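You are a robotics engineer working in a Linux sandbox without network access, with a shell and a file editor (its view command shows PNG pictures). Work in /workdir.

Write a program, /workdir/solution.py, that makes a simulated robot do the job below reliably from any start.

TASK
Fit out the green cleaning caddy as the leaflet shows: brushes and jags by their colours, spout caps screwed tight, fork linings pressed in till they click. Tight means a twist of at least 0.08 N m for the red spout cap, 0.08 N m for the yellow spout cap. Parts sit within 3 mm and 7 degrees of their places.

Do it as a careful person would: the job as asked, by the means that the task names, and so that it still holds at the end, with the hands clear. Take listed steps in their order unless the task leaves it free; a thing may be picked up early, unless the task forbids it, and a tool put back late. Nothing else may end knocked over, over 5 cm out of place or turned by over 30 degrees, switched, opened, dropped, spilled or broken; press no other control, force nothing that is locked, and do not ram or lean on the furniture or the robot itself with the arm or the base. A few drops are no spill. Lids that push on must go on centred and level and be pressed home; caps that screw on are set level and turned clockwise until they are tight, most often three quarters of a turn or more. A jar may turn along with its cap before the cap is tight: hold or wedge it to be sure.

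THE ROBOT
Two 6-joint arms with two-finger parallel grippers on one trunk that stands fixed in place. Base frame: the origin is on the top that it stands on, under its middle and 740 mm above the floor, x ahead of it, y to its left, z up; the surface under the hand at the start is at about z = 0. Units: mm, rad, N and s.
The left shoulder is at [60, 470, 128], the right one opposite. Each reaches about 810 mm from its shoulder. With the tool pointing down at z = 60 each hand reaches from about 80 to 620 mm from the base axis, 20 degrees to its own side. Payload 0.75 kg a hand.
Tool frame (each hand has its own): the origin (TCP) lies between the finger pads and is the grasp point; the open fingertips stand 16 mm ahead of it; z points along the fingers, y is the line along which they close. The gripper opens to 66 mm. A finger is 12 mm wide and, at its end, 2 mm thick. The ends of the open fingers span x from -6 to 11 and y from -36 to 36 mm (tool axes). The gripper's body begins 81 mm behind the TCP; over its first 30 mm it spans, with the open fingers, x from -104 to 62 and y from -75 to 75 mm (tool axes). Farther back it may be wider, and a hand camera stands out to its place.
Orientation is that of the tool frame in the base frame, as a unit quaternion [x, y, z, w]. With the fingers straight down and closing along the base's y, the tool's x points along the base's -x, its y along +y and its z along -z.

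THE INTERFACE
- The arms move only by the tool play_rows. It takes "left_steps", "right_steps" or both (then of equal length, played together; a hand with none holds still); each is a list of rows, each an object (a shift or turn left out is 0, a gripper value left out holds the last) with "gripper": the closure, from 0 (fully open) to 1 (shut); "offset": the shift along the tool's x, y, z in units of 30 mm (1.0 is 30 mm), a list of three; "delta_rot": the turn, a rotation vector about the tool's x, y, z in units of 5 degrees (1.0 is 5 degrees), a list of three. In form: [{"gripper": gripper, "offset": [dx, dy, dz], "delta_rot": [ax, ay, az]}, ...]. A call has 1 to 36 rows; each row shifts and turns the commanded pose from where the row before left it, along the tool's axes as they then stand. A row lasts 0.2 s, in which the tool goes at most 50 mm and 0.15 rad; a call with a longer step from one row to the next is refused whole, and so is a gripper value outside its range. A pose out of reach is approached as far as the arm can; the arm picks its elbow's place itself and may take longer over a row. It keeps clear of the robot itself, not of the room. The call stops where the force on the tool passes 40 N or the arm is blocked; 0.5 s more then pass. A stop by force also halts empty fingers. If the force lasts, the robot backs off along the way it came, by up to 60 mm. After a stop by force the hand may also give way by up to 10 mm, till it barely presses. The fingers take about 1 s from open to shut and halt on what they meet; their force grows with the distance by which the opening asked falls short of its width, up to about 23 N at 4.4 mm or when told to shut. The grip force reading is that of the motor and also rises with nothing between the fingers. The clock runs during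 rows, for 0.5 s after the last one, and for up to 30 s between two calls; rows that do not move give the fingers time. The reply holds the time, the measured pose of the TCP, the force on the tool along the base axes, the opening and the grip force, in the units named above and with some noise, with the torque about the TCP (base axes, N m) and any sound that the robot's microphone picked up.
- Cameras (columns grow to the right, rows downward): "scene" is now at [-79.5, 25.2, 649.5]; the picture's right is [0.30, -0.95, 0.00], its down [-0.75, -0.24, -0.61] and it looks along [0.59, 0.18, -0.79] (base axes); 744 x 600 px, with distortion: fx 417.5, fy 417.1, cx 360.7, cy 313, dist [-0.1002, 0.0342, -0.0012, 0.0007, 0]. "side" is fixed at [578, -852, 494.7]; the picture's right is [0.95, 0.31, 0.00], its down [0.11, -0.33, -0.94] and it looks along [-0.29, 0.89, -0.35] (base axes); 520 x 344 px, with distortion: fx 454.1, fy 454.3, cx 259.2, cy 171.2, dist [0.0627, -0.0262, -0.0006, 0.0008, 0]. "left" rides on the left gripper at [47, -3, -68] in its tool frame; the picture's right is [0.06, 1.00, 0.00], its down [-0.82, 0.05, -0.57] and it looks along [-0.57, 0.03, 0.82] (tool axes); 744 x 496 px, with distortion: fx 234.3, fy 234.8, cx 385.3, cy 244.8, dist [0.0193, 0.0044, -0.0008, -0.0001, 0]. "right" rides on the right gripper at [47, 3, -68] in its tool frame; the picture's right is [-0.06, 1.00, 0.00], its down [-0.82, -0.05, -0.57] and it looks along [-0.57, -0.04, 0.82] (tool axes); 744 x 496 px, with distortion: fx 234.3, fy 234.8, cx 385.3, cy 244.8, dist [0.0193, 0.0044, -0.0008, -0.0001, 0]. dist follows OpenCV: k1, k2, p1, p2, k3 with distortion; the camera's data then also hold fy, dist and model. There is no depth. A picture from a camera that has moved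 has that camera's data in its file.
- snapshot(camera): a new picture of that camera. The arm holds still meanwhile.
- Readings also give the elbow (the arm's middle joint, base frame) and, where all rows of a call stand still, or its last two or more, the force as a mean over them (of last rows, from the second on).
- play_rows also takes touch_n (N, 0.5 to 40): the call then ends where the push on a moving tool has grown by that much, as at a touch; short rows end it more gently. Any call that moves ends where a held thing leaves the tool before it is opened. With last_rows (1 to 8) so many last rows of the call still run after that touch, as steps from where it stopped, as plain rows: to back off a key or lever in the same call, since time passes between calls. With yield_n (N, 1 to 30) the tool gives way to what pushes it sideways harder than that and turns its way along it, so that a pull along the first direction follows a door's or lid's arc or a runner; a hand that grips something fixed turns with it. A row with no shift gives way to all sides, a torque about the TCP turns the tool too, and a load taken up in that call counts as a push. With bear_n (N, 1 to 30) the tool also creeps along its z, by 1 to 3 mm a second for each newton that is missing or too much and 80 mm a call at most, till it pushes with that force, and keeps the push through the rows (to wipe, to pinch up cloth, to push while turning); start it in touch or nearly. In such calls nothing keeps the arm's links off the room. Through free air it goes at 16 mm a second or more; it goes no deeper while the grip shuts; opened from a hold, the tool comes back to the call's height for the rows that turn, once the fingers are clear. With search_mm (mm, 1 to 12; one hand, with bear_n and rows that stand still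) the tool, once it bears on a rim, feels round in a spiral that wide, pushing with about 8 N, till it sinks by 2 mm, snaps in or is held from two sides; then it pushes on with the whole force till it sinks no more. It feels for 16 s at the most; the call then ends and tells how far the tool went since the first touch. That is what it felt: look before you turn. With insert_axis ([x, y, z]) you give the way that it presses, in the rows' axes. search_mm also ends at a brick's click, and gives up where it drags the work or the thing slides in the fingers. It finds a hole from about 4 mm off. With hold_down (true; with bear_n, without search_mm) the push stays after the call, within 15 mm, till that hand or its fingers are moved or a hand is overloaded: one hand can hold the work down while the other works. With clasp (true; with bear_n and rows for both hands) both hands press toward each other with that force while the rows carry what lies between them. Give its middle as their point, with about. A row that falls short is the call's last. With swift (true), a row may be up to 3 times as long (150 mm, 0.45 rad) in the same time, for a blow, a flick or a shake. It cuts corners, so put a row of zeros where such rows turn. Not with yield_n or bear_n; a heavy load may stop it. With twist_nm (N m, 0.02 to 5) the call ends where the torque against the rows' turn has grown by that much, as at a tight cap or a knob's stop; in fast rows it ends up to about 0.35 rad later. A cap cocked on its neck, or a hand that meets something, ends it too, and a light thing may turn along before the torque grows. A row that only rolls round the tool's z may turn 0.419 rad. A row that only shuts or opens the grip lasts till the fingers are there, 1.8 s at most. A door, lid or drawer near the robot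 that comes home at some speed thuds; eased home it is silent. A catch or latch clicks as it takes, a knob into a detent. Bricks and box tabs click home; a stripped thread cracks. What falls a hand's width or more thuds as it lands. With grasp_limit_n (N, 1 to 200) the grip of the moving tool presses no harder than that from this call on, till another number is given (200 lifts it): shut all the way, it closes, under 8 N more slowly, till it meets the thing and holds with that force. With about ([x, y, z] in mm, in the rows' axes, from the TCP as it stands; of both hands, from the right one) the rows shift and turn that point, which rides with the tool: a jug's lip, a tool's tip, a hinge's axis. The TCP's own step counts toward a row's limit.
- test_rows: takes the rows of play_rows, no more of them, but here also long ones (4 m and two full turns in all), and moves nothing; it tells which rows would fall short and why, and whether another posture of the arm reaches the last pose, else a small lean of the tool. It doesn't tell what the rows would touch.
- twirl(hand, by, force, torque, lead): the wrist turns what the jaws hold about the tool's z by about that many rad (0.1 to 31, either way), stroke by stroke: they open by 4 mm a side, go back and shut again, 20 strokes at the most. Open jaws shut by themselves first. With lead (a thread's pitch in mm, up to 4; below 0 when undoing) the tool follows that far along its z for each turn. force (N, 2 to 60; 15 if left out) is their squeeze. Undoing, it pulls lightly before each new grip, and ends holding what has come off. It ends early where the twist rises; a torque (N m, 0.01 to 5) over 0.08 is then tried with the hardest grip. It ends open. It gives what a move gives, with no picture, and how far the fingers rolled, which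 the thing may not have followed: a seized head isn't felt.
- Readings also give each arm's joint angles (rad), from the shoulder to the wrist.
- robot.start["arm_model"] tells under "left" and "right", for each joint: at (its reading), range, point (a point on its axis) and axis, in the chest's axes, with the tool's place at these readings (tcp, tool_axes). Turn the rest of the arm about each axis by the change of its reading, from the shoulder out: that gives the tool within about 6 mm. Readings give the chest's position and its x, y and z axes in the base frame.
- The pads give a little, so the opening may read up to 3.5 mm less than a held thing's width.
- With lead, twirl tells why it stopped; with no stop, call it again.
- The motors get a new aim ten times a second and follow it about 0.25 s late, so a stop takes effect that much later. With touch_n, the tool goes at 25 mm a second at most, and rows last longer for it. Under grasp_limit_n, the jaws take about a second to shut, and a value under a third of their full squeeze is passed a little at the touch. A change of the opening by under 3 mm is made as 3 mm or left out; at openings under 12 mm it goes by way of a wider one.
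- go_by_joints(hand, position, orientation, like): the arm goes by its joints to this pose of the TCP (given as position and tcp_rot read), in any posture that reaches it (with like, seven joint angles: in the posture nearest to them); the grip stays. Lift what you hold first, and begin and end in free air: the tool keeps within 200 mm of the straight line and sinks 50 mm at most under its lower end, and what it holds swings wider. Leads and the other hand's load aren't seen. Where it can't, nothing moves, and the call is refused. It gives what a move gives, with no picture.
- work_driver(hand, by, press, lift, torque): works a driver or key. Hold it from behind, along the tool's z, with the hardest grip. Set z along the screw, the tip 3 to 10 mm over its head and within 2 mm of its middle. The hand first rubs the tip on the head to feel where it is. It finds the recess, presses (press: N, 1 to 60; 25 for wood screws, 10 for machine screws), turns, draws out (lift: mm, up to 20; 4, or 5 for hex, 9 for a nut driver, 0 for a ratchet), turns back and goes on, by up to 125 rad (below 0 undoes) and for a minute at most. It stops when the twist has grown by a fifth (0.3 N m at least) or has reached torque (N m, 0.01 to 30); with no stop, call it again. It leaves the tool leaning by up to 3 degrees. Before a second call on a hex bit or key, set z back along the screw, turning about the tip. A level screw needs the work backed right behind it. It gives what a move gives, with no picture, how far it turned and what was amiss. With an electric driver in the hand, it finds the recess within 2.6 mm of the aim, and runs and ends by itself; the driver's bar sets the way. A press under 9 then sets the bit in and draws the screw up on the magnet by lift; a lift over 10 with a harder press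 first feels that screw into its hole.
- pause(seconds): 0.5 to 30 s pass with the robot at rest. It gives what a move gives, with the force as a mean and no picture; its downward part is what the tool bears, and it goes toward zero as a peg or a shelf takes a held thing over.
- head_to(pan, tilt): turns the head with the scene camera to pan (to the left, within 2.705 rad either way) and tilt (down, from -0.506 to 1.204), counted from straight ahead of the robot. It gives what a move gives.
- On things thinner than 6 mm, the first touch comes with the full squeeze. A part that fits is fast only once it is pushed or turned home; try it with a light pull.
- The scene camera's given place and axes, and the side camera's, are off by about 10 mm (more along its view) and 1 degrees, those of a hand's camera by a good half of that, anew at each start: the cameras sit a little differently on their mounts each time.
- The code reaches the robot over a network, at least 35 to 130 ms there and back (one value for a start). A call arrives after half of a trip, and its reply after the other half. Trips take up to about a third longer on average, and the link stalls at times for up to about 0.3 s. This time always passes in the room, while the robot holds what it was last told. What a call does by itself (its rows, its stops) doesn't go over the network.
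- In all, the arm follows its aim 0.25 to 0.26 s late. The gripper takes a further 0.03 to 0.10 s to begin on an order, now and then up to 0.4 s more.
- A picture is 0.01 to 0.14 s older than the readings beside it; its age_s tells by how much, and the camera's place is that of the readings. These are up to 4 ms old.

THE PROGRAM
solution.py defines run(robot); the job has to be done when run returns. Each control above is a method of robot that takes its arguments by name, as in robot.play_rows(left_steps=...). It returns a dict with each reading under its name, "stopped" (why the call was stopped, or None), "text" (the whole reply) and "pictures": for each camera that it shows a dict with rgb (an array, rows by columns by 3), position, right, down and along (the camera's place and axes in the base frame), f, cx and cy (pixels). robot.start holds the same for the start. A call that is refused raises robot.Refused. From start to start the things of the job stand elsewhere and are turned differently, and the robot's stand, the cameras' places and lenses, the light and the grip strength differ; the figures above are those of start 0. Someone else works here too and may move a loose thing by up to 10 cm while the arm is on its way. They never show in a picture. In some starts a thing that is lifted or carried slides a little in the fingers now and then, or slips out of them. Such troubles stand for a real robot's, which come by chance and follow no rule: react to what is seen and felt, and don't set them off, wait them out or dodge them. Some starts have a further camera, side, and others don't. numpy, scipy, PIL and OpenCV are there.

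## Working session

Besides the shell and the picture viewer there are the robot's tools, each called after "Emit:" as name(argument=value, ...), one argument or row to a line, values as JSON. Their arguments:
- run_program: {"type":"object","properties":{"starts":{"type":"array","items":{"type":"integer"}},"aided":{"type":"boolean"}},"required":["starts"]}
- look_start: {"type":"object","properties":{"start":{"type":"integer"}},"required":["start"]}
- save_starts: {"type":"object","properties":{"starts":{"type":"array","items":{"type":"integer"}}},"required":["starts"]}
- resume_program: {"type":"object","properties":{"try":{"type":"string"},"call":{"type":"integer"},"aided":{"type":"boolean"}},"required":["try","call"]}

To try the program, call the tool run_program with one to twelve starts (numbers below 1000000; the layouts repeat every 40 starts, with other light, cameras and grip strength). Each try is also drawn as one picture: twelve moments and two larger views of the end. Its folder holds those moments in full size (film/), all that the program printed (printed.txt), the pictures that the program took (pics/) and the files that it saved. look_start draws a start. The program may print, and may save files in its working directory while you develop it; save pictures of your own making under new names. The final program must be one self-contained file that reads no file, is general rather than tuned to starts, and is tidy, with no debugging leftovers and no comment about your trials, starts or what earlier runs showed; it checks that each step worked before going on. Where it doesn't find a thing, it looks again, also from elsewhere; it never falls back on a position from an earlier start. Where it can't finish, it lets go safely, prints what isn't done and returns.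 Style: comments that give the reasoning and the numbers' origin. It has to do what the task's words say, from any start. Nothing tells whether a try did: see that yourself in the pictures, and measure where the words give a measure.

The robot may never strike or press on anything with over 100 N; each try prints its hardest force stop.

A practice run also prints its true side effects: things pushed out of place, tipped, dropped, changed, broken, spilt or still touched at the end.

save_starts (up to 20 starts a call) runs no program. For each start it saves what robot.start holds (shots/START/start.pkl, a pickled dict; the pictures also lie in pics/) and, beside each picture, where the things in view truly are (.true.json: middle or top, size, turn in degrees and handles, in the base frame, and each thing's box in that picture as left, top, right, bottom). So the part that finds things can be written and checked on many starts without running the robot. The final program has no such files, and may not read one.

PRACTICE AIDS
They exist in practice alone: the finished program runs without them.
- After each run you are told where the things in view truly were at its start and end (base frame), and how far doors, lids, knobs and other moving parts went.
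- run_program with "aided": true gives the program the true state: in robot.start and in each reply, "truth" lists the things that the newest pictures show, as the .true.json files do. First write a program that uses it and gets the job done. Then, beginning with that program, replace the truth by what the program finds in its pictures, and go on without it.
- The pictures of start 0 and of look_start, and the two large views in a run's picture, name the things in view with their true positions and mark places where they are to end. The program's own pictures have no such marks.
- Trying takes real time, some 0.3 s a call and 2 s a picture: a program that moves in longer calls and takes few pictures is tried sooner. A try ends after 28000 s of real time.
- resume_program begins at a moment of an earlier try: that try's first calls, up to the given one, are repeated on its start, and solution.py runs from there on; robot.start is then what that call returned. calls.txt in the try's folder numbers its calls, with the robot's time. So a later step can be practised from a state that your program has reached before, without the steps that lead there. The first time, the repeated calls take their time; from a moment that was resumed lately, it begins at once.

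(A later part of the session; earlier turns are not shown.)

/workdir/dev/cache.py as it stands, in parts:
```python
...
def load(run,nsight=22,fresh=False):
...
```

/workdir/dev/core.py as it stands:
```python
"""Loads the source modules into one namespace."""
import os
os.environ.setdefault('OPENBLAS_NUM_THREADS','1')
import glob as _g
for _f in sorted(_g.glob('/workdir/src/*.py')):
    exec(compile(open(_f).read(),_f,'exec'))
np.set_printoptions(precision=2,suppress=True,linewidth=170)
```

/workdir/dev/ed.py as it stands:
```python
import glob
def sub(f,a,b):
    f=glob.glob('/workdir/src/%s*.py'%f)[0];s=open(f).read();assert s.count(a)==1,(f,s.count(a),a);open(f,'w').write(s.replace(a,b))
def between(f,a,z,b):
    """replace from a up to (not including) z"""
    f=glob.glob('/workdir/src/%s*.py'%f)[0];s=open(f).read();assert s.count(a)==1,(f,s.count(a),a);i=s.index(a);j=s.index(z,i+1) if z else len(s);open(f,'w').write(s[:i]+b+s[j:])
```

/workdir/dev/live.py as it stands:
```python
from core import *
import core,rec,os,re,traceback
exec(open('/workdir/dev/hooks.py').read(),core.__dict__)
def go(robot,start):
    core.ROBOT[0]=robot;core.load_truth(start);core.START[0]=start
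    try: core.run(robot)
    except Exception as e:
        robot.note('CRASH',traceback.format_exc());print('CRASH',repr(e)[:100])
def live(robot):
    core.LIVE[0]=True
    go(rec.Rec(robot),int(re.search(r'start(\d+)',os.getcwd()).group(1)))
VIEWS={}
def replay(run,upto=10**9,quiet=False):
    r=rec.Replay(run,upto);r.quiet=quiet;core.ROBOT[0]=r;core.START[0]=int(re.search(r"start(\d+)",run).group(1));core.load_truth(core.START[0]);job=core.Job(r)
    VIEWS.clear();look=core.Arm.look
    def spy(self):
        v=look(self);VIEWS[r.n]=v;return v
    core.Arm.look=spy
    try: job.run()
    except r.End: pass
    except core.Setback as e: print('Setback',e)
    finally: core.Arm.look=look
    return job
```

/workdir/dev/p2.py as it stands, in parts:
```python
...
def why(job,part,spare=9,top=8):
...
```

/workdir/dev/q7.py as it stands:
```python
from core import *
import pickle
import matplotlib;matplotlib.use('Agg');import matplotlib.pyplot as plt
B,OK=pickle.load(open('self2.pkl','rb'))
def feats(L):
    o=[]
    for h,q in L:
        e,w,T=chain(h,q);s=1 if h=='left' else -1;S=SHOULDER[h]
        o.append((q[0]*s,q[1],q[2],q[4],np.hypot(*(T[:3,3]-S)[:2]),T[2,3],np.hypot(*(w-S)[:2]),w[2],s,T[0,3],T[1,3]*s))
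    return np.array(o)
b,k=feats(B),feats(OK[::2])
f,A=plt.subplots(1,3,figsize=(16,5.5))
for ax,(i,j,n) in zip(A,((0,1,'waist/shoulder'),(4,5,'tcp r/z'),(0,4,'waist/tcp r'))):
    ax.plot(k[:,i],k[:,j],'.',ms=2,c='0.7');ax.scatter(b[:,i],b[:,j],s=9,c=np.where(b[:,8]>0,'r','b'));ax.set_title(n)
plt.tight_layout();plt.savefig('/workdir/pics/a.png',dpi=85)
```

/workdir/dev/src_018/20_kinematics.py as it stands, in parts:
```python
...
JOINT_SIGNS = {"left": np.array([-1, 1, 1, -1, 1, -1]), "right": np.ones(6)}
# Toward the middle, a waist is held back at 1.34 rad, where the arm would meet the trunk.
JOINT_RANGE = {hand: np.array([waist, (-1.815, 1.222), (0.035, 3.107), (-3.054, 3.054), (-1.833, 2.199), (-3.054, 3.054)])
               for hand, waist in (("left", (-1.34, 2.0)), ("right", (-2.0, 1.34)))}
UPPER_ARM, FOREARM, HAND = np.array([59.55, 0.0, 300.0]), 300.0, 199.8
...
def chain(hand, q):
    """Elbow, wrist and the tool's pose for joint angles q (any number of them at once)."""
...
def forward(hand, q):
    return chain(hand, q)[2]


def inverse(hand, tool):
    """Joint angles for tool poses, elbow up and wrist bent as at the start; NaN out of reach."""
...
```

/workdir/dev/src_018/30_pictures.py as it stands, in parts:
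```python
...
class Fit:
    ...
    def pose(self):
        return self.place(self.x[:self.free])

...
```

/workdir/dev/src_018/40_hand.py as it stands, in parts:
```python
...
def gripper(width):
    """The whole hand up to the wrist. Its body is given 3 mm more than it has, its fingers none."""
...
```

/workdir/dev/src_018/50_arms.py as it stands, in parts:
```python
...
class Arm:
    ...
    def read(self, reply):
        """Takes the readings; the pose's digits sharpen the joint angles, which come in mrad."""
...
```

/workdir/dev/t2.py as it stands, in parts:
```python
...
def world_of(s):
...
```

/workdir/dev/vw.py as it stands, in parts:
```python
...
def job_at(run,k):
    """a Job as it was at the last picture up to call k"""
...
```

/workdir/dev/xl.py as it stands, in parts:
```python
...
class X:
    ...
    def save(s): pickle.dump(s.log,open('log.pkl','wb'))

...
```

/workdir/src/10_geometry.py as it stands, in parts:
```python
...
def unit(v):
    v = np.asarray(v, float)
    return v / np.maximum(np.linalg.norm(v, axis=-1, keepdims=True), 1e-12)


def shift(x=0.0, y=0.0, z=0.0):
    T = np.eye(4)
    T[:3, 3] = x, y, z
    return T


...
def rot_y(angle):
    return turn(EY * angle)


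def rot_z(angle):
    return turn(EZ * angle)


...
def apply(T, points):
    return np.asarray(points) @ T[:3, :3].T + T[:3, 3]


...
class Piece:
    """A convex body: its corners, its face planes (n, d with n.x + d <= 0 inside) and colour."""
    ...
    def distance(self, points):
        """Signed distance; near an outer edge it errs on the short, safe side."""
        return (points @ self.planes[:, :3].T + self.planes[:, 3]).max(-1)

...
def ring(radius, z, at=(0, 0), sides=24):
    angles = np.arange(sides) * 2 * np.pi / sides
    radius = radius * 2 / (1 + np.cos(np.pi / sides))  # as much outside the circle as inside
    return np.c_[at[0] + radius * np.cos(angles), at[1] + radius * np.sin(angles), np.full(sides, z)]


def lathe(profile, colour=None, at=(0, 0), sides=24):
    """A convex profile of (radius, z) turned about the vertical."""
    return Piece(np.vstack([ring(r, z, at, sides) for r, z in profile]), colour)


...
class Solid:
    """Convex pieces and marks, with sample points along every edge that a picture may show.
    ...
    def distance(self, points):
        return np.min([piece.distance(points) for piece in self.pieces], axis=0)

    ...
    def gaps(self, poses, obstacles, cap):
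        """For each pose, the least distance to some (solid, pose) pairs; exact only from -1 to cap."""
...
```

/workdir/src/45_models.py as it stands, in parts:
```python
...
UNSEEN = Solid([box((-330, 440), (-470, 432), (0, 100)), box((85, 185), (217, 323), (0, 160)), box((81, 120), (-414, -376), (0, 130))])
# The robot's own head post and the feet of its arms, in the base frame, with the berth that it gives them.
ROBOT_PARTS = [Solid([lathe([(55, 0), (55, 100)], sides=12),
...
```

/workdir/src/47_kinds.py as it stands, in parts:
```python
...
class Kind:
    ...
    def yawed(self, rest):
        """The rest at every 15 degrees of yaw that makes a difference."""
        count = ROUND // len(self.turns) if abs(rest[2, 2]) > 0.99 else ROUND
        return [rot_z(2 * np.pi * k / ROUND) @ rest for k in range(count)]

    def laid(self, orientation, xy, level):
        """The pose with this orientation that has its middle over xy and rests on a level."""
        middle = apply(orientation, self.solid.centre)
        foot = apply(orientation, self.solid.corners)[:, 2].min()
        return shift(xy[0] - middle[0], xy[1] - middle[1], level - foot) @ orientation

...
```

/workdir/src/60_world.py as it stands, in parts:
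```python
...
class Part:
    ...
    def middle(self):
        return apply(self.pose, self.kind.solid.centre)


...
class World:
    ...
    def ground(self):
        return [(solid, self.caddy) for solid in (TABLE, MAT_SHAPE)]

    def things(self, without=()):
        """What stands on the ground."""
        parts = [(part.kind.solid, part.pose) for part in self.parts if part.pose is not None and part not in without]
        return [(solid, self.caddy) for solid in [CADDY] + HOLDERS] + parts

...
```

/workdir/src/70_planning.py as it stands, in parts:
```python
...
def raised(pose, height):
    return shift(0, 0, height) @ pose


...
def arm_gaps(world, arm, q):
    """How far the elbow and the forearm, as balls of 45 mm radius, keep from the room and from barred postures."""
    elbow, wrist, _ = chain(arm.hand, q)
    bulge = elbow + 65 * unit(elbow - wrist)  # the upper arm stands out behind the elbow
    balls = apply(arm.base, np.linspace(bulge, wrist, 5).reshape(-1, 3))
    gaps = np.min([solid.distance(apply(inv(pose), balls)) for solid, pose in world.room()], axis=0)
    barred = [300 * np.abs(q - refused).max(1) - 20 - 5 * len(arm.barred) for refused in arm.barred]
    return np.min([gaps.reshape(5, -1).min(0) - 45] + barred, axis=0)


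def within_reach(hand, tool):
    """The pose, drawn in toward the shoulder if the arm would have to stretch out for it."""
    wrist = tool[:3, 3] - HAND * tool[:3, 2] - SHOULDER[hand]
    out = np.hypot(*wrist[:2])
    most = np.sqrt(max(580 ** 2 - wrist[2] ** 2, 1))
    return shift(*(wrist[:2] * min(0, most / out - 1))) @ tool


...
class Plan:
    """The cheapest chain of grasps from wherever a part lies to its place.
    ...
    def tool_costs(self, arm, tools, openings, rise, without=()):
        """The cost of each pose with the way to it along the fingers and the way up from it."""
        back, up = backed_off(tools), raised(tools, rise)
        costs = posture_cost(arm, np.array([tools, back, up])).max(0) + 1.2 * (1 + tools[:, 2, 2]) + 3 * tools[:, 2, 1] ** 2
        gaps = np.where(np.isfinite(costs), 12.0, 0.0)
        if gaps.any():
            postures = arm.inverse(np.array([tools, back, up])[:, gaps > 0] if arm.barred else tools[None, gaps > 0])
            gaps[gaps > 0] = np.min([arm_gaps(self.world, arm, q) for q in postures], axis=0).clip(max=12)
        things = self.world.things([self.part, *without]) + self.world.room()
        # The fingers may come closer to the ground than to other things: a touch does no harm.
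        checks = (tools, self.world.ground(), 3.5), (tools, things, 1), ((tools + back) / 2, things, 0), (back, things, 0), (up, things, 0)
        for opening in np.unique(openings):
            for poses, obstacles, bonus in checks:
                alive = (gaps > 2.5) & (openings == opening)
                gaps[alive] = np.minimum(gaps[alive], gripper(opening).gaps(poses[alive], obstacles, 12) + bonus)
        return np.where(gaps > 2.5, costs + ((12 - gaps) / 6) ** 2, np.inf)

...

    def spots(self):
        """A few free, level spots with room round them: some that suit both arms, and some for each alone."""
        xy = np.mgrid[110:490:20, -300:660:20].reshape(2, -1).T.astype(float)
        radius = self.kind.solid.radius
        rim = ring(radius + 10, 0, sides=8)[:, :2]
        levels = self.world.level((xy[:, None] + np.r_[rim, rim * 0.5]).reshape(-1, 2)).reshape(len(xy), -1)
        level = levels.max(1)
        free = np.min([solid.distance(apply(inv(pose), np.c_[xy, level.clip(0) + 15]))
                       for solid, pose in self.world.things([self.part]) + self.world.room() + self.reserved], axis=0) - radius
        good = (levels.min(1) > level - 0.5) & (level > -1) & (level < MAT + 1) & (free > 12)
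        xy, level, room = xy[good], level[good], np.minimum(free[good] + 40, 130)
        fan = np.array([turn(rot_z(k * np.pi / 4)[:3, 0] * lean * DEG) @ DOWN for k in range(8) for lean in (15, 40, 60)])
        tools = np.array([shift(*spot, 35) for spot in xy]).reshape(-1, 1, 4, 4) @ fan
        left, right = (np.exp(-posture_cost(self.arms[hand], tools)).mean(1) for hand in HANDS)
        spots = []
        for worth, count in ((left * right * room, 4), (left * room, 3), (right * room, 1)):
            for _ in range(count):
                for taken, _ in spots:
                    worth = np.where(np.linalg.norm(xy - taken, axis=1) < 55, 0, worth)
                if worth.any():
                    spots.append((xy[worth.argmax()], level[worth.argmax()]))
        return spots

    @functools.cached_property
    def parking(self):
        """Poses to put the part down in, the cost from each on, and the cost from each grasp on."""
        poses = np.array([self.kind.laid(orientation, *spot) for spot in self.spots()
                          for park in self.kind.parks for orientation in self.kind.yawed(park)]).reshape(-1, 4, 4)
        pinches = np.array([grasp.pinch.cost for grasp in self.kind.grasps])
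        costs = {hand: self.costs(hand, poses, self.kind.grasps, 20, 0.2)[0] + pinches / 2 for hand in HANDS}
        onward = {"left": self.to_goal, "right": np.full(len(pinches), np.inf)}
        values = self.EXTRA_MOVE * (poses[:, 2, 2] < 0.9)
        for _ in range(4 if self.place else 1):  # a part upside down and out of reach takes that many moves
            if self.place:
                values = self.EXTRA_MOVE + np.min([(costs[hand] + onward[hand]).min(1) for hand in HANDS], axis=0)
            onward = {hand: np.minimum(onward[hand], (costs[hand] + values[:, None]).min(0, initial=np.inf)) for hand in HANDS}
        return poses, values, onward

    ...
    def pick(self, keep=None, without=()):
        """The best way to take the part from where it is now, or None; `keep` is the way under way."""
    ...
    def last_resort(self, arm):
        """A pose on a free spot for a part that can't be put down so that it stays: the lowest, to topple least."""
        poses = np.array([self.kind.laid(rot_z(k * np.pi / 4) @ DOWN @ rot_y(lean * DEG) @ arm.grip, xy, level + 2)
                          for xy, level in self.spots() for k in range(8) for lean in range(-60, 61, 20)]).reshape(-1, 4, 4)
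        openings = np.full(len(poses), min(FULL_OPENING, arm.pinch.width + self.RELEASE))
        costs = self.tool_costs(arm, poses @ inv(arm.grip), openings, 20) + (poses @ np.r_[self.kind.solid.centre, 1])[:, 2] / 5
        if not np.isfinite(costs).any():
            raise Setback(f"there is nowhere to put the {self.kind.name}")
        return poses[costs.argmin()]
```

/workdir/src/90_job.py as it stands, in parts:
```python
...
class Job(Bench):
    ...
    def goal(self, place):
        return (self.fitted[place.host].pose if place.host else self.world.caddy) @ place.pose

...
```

View /workdir/pics/a.png

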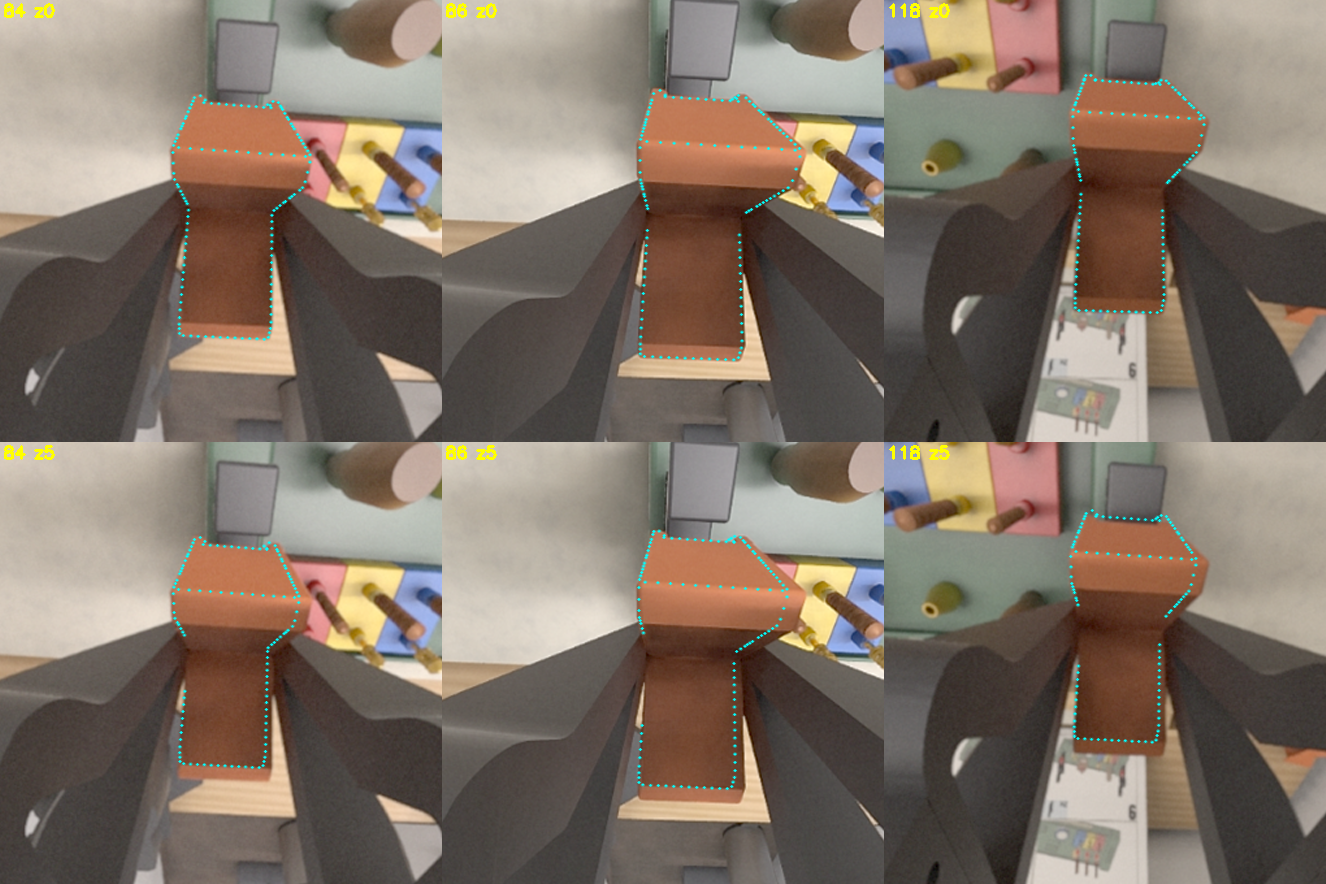

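```bash
cd /workdir/dev; python3 - <<'E'
s=open('q7.py').read().replace("import matplotlib;matplotlib.use('Agg');import matplotlib.pyplot as plt\n","from PIL import Image,ImageDraw\n")
s=s[:s.index('f,A=')]+'''
im=Image.new('RGB',(1350,470),'white');d=ImageDraw.Draw(im)
for n,(i,j,nm,xr,yr) in enumerate(((0,1,'waist/shoulder',(-2,2),(-1.5,1.2)),(4,5,'tcp r/z',(0,400),(0,250)),(0,4,'waist/tcp r',(-2,2),(0,400)))):
    X=lambda v:n*450+25+(v-xr[0])/(xr[1]-xr[0])*410;Y=lambda v:440-(v-yr[0])/(yr[1]-yr[0])*420
    for t in np.linspace(0,1,5):
        x=xr[0]+t*(xr[1]-xr[0]);y=yr[0]+t*(yr[1]-yr[0]);d.text((X(x)-8,450),'%.3g'%x,'black');d.text((n*450,Y(y)),'%.3g'%y,'black')
    for r in k: d.point((X(r[i]),Y(r[j])),'gray')
    for r in b: d.ellipse((X(r[i])-1.5,Y(r[j])-1.5,X(r[i])+1.5,Y(r[j])+1.5),'red' if r[8]>0 else 'blue')
    d.text((n*450+150,2),nm,'black')
im.save('/workdir/pics/a.png');print(k[:,0].min(),k[:,0].max())
'''
open('q7.py','w').write(s)
E
python3 q7.py
```

```text
-1.309776814374334 1.145681075822903
```

View /workdir/pics/a.png

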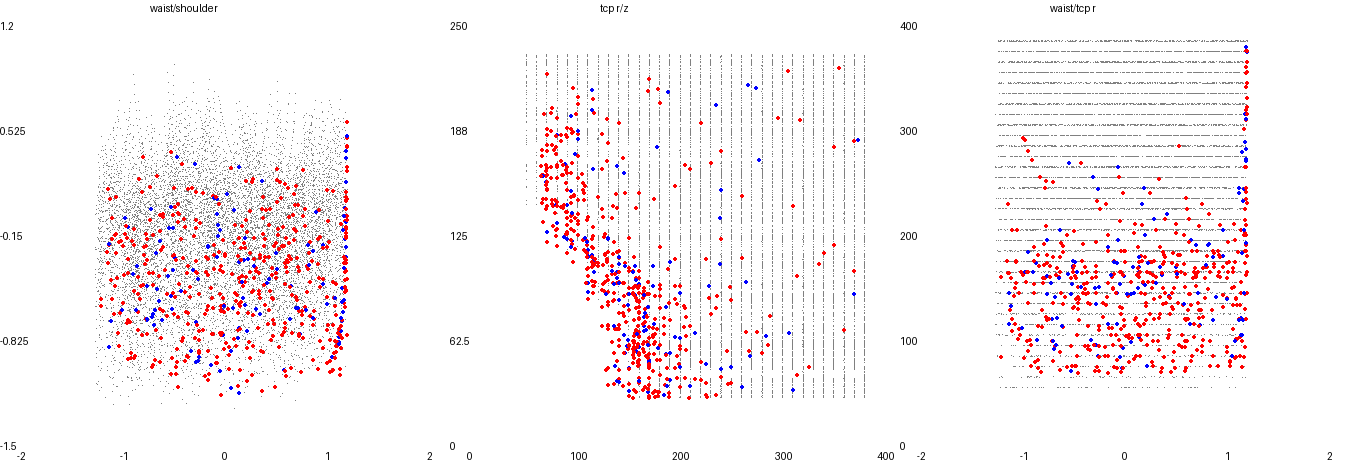

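```bash
cd /workdir/dev; cat > q8.py <<'E'
from core import *
import pickle
B,OK=pickle.load(open('self2.pkl','rb'))
def tools(L):
    L=[(h,q) for h,q in L if q[0]*(1 if h=='left' else -1)<1.02]
    return np.array([shift(*-SHOULDER[h]*(1,1,0))@forward(h,q) for h,q in L])
b,k=tools(B),tools(OK[::12]);G=gripper(66);print(len(b),len(k))
for r1,z1,r2,z2 in [(108,22,92,180),(120,70,60,180),(125,70,60,180),(130,70,60,180),(125,85,60,180),(125,60,65,180),(125,70,50,180),(125,70,70,150),(125,75,70,200),(130,75,75,200),(135,70,70,200)]:
    S=[(Solid([lathe([(r1,0),(r1,z1)],sides=12),lathe([(r2,z1),(r2,z2)],sides=12)]),np.eye(4))]
    g,o=G.gaps(b,S,60),G.gaps(k,S,60);print(r1,z1,r2,z2,np.percentile(g,[5,25,50,75,90,95,99]).round(),'missed %.2f'%np.mean(g>1.5),'excluded %.3f'%np.mean(o<1.5))
print([np.round(q[:2],2) for h,q in B if 1.0<q[0]*(1 if h=='left' else -1)<1.11][:40])
E
python3 q8.py | sed 's/array//g'
```

```text
491 1633
108 22 92 180 [-49. -25.  -8.   6.  22.  26.  34.] missed 0.30 excluded 0.112
120 70 60 180 [-26.  -7.   1.   7.  11.  13.  15.] missed 0.45 excluded 0.051
125 70 60 180 [-26.  -8.  -2.   4.   8.  11.  15.] missed 0.34 excluded 0.055
130 70 60 180 [-26. -10.  -4.   1.   7.  11.  14.] missed 0.23 excluded 0.061
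125 85 60 180 [-25. -10.  -4.  -1.   3.   5.  12.] missed 0.14 excluded 0.064
125 60 65 180 [-29. -10.  -2.   6.  12.  15.  24.] missed 0.39 excluded 0.063
125 70 50 180 [-18.  -5.  -0.   6.  11.  14.  22.] missed 0.44 excluded 0.039
125 70 70 150 [-22.  -7.  -1.   4.  10.  16.  28.] missed 0.38 excluded 0.042
125 75 70 200 [-38. -16.  -6.  -0.   4.   5.   9.] missed 0.18 excluded 0.107
130 75 75 200 [-42. -19.  -9.  -3.  -0.   2.   9.] missed 0.05 excluded 0.124
135 70 70 200 [-38. -18. -10.  -3.   2.   4.  14.] missed 0.10 excluded 0.116
[([ 1.03, -0.64]), ([-1.09, -0.52]), ([ 1.07, -1.08]), ([ 1.02, -0.87]), ([ 1.08, -0.11]), ([-1.08, -0.8 ]), ([ 1.01, -0.49]), ([ 1.02, -0.97]), ([1. , 0.1]), ([ 1.04, -0.89]), ([ 1.02, -0.59]), ([ 1.01, -1.05]), ([ 1.06, -0.78]), ([-1.09, -0.73]), ([-1.06, -0.84]), ([-1.1 , -0.68]), ([ 1.04, -0.5 ]), ([-1.11, -0.15]), ([ 1.09, -0.91]), ([ 1.11, -0.32]), ([ 1.08, -0.77]), ([ 1.1 , -0.85]), ([ 1.01, -0.76]), ([ 1.04, -0.89]), ([ 1.02, -0.94]), ([-1.06, -0.87]), ([ 1.04, -0.7 ]), ([ 1.04, -0.87]), ([-1.09, -0.61]), ([ 1.09, -0.73]), ([ 1.03, -0.93]), ([-1.03, -0.59]), ([-1.11, -0.6 ]), ([ 1.07, -1.05]), ([ 1.06, -0.81]), ([-1.07, -0.88]), ([-1.08, -0.72]), ([ 1.07, -0.83]), ([-1.11, -0.4 ])]
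```

```bash
cd /workdir/dev; cat > e4.py <<'E'
from ed import *
sub('20',"# Toward the middle, a waist is held back at 1.34 rad, where the arm would meet the trunk.","# test_rows holds a waist back at 1.34 rad toward the middle and 1.08 rad outward, to keep the arm off the trunk.")
sub('20','(("left", (-1.34, 2.0)), ("right", (-2.0, 1.34)))','(("left", (-1.34, 1.08)), ("right", (-1.08, 1.34)))')
between('45',"# The robot's own head post","",'''# The robot's own head post and the feet of its arms, in the base frame, and the berth that test_rows gives those feet.
ROBOT_PARTS = [Solid([lathe([(55, 0), (55, 100)], sides=12),
                      Piece(np.vstack([ring(28, 100, sides=12), ring(28, 700, (-90, 0), 12)]))])]
ROBOT_PARTS += [Solid([lathe([(108, 0), (108, 22)], at=shoulder[:2], sides=12), lathe([(88, 22), (66, 180)], at=shoulder[:2], sides=12)])
                for shoulder in SHOULDER.values()]
BERTH = Solid([lathe([(130, 0), (130, 80)], sides=12), lathe([(68, 80), (68, 200)], sides=12)])
''')
between('70','''    """How far the elbow and the forearm''',"def within_reach",'''    """How far the elbow and the forearm, as balls of 45 mm radius, keep from the room, and the arm from what the robot refuses."""
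    elbow, wrist, tools = chain(arm.hand, q)
    bulge = elbow + 65 * unit(elbow - wrist)  # the upper arm stands out behind the elbow
    balls = apply(arm.base, np.linspace(bulge, wrist, 5).reshape(-1, 3))
    gaps = np.min([solid.distance(apply(inv(pose), balls)) for solid, pose in world.room()], axis=0)
    berth = 2 + gripper(FULL_OPENING).gaps(tools, [(BERTH, shift(*SHOULDER[arm.hand][:2]))], 30)
    barred = [300 * np.abs(q - refused).max(1) - 20 - 5 * len(arm.barred) for refused in arm.barred]
    return np.min([gaps.reshape(5, -1).min(0) - 45, berth] + barred, axis=0)


''')
sub('70',"""            postures = arm.inverse(np.array([tools, back, up])[:, gaps > 0] if arm.barred else tools[None, gaps > 0])
""","""            postures = arm.inverse(np.array([tools, back])[:, gaps > 0])
""")
between('70','''    def spots(self):''',"        fan = np.array(",'''    def spots(self):
        """A few free, level spots, the roomier the better: some that suit both arms, and some for each alone."""
        xy = np.mgrid[110:490:15, -300:660:15].reshape(2, -1).T.astype(float)
        radius = self.kind.solid.radius
        rim = ring(0.7 * radius + 10, 0, sides=8)[:, :2]
        levels = self.world.level((xy[:, None] + np.r_[rim, rim * 0.5]).reshape(-1, 2)).reshape(len(xy), -1)
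        level = levels.max(1)
        free = np.min([solid.distance(apply(inv(pose), np.c_[xy, level.clip(0) + 15])) for solid, pose in self.neighbours()], axis=0)
        good = (levels.min(1) > level - 0.5) & (level > -1) & (level < MAT + 1) & (free > 0.7 * radius + 10)
        xy, level, room = xy[good], level[good], np.minimum(free[good] - radius + 40, 130)
''')
sub('70',"worth = np.where(np.linalg.norm(xy - taken, axis=1) < 55, 0, worth)","worth = worth * np.clip((np.linalg.norm(xy - taken, axis=1) - 45) / 60, 0, 1)")
sub('70','''        spots = []
        for worth, count in ((left * right * room, 4), (left * room, 3), (right * room, 1)):
            for _ in range(count):
                for taken, _ in spots:
                    worth = worth * np.clip((np.linalg.norm(xy - taken, axis=1) - 45) / 60, 0, 1)
                if worth.any():
                    spots.append((xy[worth.argmax()], level[worth.argmax()]))
        return spots
''','''        spots = []
        for ease in [left * right] * 4 + [left] * 3 + [right]:
            if (ease * room).any():
                best = (ease * room).argmax()
                spots.append((xy[best], level[best]))
                room = room * np.clip((np.linalg.norm(xy - xy[best], axis=1) - 45) / 60, 0, 1)
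        return spots

    def free(self, poses):
        """Those of these poses of the part that keep a finger's breadth from its neighbours, and off the mat's edge."""
        poses = np.reshape(poses, (-1, 4, 4))
        solid = self.kind.solid
        return poses[(solid.gaps(poses, self.neighbours(), 11) > 10) & (solid.gaps(raised(poses, 5), self.world.ground(), 5) > 4)]
''')
sub('70','''    def spots(self):''','''    def neighbours(self):
        return self.world.things([self.part]) + self.world.room() + self.reserved

    def spots(self):''')
sub('70','''        poses = np.array([self.kind.laid(orientation, *spot) for spot in self.spots()
                          for park in self.kind.parks for orientation in self.kind.yawed(park)]).reshape(-1, 4, 4)
''','''        poses = self.free([self.kind.laid(orientation, *spot) for spot in self.spots()
                           for park in self.kind.parks for orientation in self.kind.yawed(park)])
''')
sub('70','''        poses = np.array([self.kind.laid(rot_z(k * np.pi / 4) @ DOWN @ rot_y(lean * DEG) @ arm.grip, xy, level + 2)
                          for xy, level in self.spots() for k in range(8) for lean in range(-60, 61, 20)]).reshape(-1, 4, 4)
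''','''        poses = self.free([self.kind.laid(rot_z(k * np.pi / 4) @ DOWN @ rot_y(lean * DEG) @ arm.grip, xy, level + 2)
                           for xy, level in self.spots() for k in range(8) for lean in range(-60, 61, 20)])
''')
E
python3 e4.py; cat > q2.py <<'E'
from p2 import *
import time
job=job_at('019_start83',362);W=job.world
for p in W.parts:
    if p.kind.name=='blue brush': p.place=job.PL['blue brush']
for part in [p for p in job.world.parts if 'solvent' in p.kind.name]:
    t=time.time();pl=job.PL['solvent bottle'];plan=Plan(W,job.arms,part,pl,job.goal(pl));pk=plan.pick();print(pk and pk.cost,time.time()-t,[tuple(s[0].astype(int).tolist()) for s in plan.spots()],len(plan.parking[0]))
E
python3 q2.py; (python3 t2.py $(seq 0 19) > t2a.txt 2>&1 &  python3 t2.py $(seq 20 39) > t2b.txt 2>&1; wait); cat t2a.txt t2b.txt | awk '/FAIL|Error/{print;next}{n=gsub(/\|/,"|"); printf "%s %s %s:%d; ",$1,$2,$3,n+1}' | cut -c1-1500
```

```text
8.148294035381056 3.145357847213745 [(260, 0), (380, -30), (245, -105), (140, 45), (245, 510), (110, 240), (335, 480), (140, -90)] 228
Still running in the background as job /tmp/bash_jobs.1000/940a034cc942 (pid 9900).
```

```bash
cat /tmp/bash_jobs.1000/940a034cc942/stdout | tail -n +2 | cut -c1-1800; cd /workdir; sed -n 1,40p src/10_geometry.py; cat dev/core.py
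```

```text
1 oil bottle:3; 1 left lining:3; 1 right lining:3; 2 left lining:3; 3 left lining:3; 4 left lining:3; 4 right lining:3; 5 right lining:4; 7 oil bottle:3; 7 left lining:3; 7 right lining:3; 8 left lining:3; 10 oil bottle:3; 10 right lining:3; 11 right lining:3; 12 solvent bottle:3; 12 left lining:3; 13 left lining:3; 14 right lining:3; 15 left lining:3; 16 left lining:3; 16 right lining:3; 17 left lining:3; 17 right lining:3; 18 left lining:3; 19 right lining:3; 20 left lining:3; 21 left lining:3; 22 left lining:3; 23 oil bottle:3; 23 right lining:3; 24 left lining:3; 27 left lining:3; 27 right lining:3; 28 tip block FAIL no grasp 0.2s
28 left lining:3; 28 right lining:3; 29 left lining:3; 29 right lining:3; 30 left lining:3; 33 solvent bottle:3; 36 left lining:3; 36 right lining:3; 38 brass guide:3; 38 solvent bottle FAIL no grasp 0.2s
38 left lining:3; 39 left lining:3; 39 right lining:3; 
import collections
import contextlib
import functools
import itertools
import re

import cv2
import numpy as np
from scipy.sparse.csgraph import dijkstra
from scipy.spatial import ConvexHull
from scipy.spatial.transform import Rotation

cv2.setNumThreads(1)


# ======================================================================================
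# Poses (4 x 4 matrices, mm and rad) and solids made of convex pieces
# ======================================================================================

EX, EY, EZ = np.eye(3)
DEG = np.pi / 180


def unit(v):
    v = np.asarray(v, float)
    return v / np.maximum(np.linalg.norm(v, axis=-1, keepdims=True), 1e-12)


def shift(x=0.0, y=0.0, z=0.0):
    T = np.eye(4)
    T[:3, 3] = x, y, z
    return T


def turn(rotvec):
    T = np.eye(4)
    T[:3, :3] = cv2.Rodrigues(np.asarray(rotvec, float))[0]
    return T


"""Loads the source modules into one namespace."""
import os
os.environ.setdefault('OPENBLAS_NUM_THREADS','1')
import glob as _g
for _f in sorted(_g.glob('/workdir/src/*.py')):
    exec(compile(open(_f).read(),_f,'exec'))
np.set_printoptions(precision=2,suppress=True,linewidth=170)
```

```bash
cd /workdir/dev; cat > q9.py <<'E'
from t2 import *
import p2
W,A=world_of(28);job=types.SimpleNamespace(world=W,arms=A)
part=W.parts[0];print(part.middle,part.pose.round(2));p2.why(job,part,top=6)
for s in range(40):
    W,A=world_of(s);print(s,W.parts[0].middle[:2].round(),end=' ')
E
python3 q9.py | sed 's/np.float64//g'
```

```text
[170. 597.  28.] [[ -0.84   0.54   0.   170.  ]
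 [ -0.54  -0.84   0.   597.  ]
 [  0.     0.     1.     8.  ]
 [  0.     0.     0.     1.  ]]
left 72 posture ok 39 sunk 3.9999999999999964
   [1. 0. 0.] z32 lean 0 pc0.6 [((-8.9), 'arm'), ((13.0), 'room0')]
   [1. 0. 0.] z32 lean 14 pc0.8 [((-12.3), 'arm'), ((13.0), 'room0')]
   [1. 0. 0.] z32 lean 0 pc0.7 [((-13.2), 'arm'), ((13.0), 'room0')]
   [1. 0. 0.] z32 lean 14 pc0.8 [((-13.4), 'arm'), ((13.0), 'room0')]
   [1. 0. 0.] z32 lean 0 pc0.7 [((-14.0), 'arm'), ((13.0), 'room0')]
   [1. 0. 0.] z32 lean 14 pc0.8 [((-17.4), 'arm'), ((8.3), 'room5')]
right 72 posture ok 0 sunk 3.9999999999999964
0 [227. 493.] 1 [271. 579.] 2 [250. 522.] 3 [222. 614.] 4 [327. 444.] 5 [168. 181.] 6 [310. 449.] 7 [231. 508.] 8 [203. 587.] 9 [314. 512.] 10 [257. 425.] 11 [237. 475.] 12 [312. 501.] 13 [334. 430.] 14 [217. 594.] 15 [323. 499.] 16 [277. 468.] 17 [328. 466.] 18 [316. 386.] 19 [253. 518.] 20 [209. 595.] 21 [239. 616.] 22 [319. 420.] 23 [217. 537.] 24 [233. 525.] 25 [203. 635.] 26 [229. 636.] 27 [167. 229.] 28 [170. 597.] 29 [170. 617.] 30 [299. 464.] 31 [297. 476.] 32 [335. 494.] 33 [264. 541.] 34 [175. 596.] 35 [282. 444.] 36 [232. 500.] 37 [263. 550.] 38 [234. 640.] 39 [175. 631.] 
```

```bash
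cd /workdir/dev; cat > q8.py <<'E'
from core import *
import pickle
B,OK=pickle.load(open('self2.pkl','rb'))
L=[(h,q) for h,q in B if q[0]*(1 if h=='left' else -1)<1.0]
T=np.array([shift(*-SHOULDER[h]*(1,1,0))@forward(h,q) for h,q in L]);sg=np.array([1 if h=='left' else -1 for h,q in L])
G=gripper(66);g=G.gaps(T,[(BERTH,np.eye(4))],60);az=np.degrees(np.arctan2(T[:,1,3],T[:,0,3]))*sg;low=T[:,2,3]<75
for a in range(-90,90,15):
    m=low&(az>=a)&(az<a+15)
    if m.any(): print(a,m.sum(),np.percentile(g[m],[10,50,90]).round())
lean=np.degrees(np.arccos(-T[:,2,2]));rad=unit(T[:,:3,3]*(1,1,0))
m=low&(lean<14)&(T[:,2,3]>38)
R=np.c_[az,lean,T[:,2,3],np.hypot(T[:,0,3],T[:,1,3]),np.abs((T[:,:3,1]*rad).sum(1)),(T[:,:3,0]*rad).sum(1),(T[:,:3,2]*rad).sum(1),g][m];print(R[np.argsort(R[:,4])].round(1))
E
python3 q8.py; ls ../runs | grep -E "start(28|29|34|39|68|69|74|79)$" | tr '\n' ' '
```

```text
-90 6 [-17. -14.  -7.]
-75 10 [-12.  -9.  -5.]
-60 13 [-13.  -7.  -2.]
-45 20 [-18.  -6.  -2.]
-30 24 [-18. -10.  -6.]
-15 34 [-18. -11.  -4.]
0 21 [-18.  -9.  -4.]
15 23 [-12.  -4.  -0.]
30 12 [-7. -2. -1.]
45 16 [-10.  -6.   1.]
60 8 [-12.  -5.  -2.]
75 1 [-9. -9. -9.]
[[-15.1  12.2  58.4 134.    0.1  -1.   -0.1  -7.4]
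 [-19.7  12.5  66.  137.    0.1  -1.    0.1  -7.6]
 [ 17.5   7.1  43.9 137.    0.1   1.   -0.1  -8.5]
 [-25.8   1.9  68.3 130.    0.1  -1.    0.  -17.4]
 [ 21.5   8.9  73.8 145.    0.2  -1.    0.2  -4.3]
 [-26.4   2.9  67.7 130.    0.2  -1.    0.  -17.5]
 [-27.6   0.6  52.  146.    0.2  -1.   -0.  -10.1]
 [ 23.4   2.6  65.8 140.    0.3   1.    0.   -7.2]
 [  7.    8.3  48.6 155.    0.3   0.9  -0.1 -21.9]
 [ 27.9   7.6  54.3 155.    0.5  -0.9  -0.1  -6.6]
 [ 11.    1.3  56.  150.    0.5  -0.9   0.  -16.7]
 [ 27.5   8.5  63.2 158.    0.5   0.8  -0.1   1. ]
 [ 49.6   4.7  64.3 160.    0.5   0.9  -0.   -9.3]
 [-32.1   1.9  47.1 170.    0.7   0.8  -0.   -1.3]
 [ 30.   11.2  65.8 178.    0.7  -0.7   0.2  -1.9]
 [ -5.   10.4  73.3 165.    0.7  -0.7   0.2  -6.5]
 [ 37.8   5.7  51.2 175.    0.7   0.7  -0.    0.8]
 [-30.7   7.   47.5 170.    0.8   0.6  -0.1  -5.3]
 [-46.7   7.   67.2 170.    0.8  -0.6   0.1  -7.2]
 [-45.   11.2  51.9 190.    0.8   0.6   0.2  -1.9]
 [ 44.2   4.9  47.7 180.    0.8  -0.6  -0.   -1.2]
 [-48.1   7.   48.7 169.    0.8  -0.6  -0.1  -8.6]
 [ 46.8   2.6  63.2 176.    0.8   0.6   0.    2.1]
 [ -0.7   4.2  38.7 180.    0.8  -0.6   0.   -9.6]
 [ 14.6   9.4  56.4 169.    0.9  -0.5  -0.1  -8.9]
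 [-41.7   2.6  62.7 174.    0.9   0.5  -0.   -2. ]
 [ 19.9  11.4  50.2 197.    0.9  -0.3   0.2  -1.5]
 [ 54.5  13.7  42.6 170.    0.9  -0.3  -0.2  -8.5]
 [  9.    1.3  66.4 174.    0.9   0.4   0.   -4.5]
 [ 25.2  10.4  61.3 174.    0.9  -0.3  -0.1  -3.3]
 [ 14.   11.4  67.8 184.    0.9  -0.3   0.2  -3.9]
 [ 23.1   4.   71.9 176.    0.9   0.3   0.   -2.1]
 [ 12.1  11.8  65.  165.    1.    0.2  -0.2 -10.2]
 [-33.7  13.9  70.5 166.    1.   -0.1  -0.2  -7. ]
 [-65.7   9.1  45.  170.    1.   -0.2  -0.2 -11.6]
 [  5.4   1.5  56.4 170.    1.   -0.1  -0.  -12.8]
 [-51.5   0.9  58.1 176.    1.    0.    0.   -5.1]]
018_start39 
```

```bash
cd /workdir; wc -l src/*.py; ls dev | head -100; cat solution.py
```

```text
   306 src/10_geometry.py
    83 src/20_kinematics.py
   284 src/30_pictures.py
    42 src/40_hand.py
   108 src/45_models.py
   151 src/47_kinds.py
   229 src/50_arms.py
   105 src/55_survey.py
   288 src/60_world.py
   305 src/70_planning.py
   137 src/80_bench.py
   359 src/90_job.py
  2397 total
__pycache__
bundle.py
c1.py
cache
cache.py
cad2.py
caddy.pkl
caddy.py
cal5.py
cal6.pkl
cal6.py
cal7.py
cols.pkl
cols.py
cols2.py
core.py
d1.py
d1s.sh
d2.py
d3.py
d4.py
dump.py
dump2.py
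e.py
e1.py
e2.py
e3.py
e4.py
ed.py
ex.py
f0.txt
f1.py
f2.py
f3.py
f4.py
fing.pkl
fing2.py
fing3.py
fingers.py
fr.pkl
fr.py
fr2.py
fr3.py
fr4.py
fr5.py
fx.py
g1.py
g2.py
g3.py
g4.py
g5.py
g6.py
g7.py
hooks.py
i1.py
i2.py
k1.py
k2.py
kin0.py
kin1.pkl
kin1.py
l1.py
l2.py
l3.py
lg.sh
live.py
mont.py
only.json
p1.py
p2.py
p3.py
p4.py
p5.py
plot.py
probe.py
q1.py
q2.py
q3.py
q4.py
q5.py
q6.py
q7.py
q8.py
q9.py
r1.py
r3.py
rec.py
sb.sh
self2.pkl
shapes.py
shapes2.py
shapes3.py
solution_live.py
src_014
src_016
src_017
src_018
st.py
t1.py
t2.py
import sys
sys.path.insert(0,'/workdir/dev')
import live
def run(robot): live.live(robot)
```

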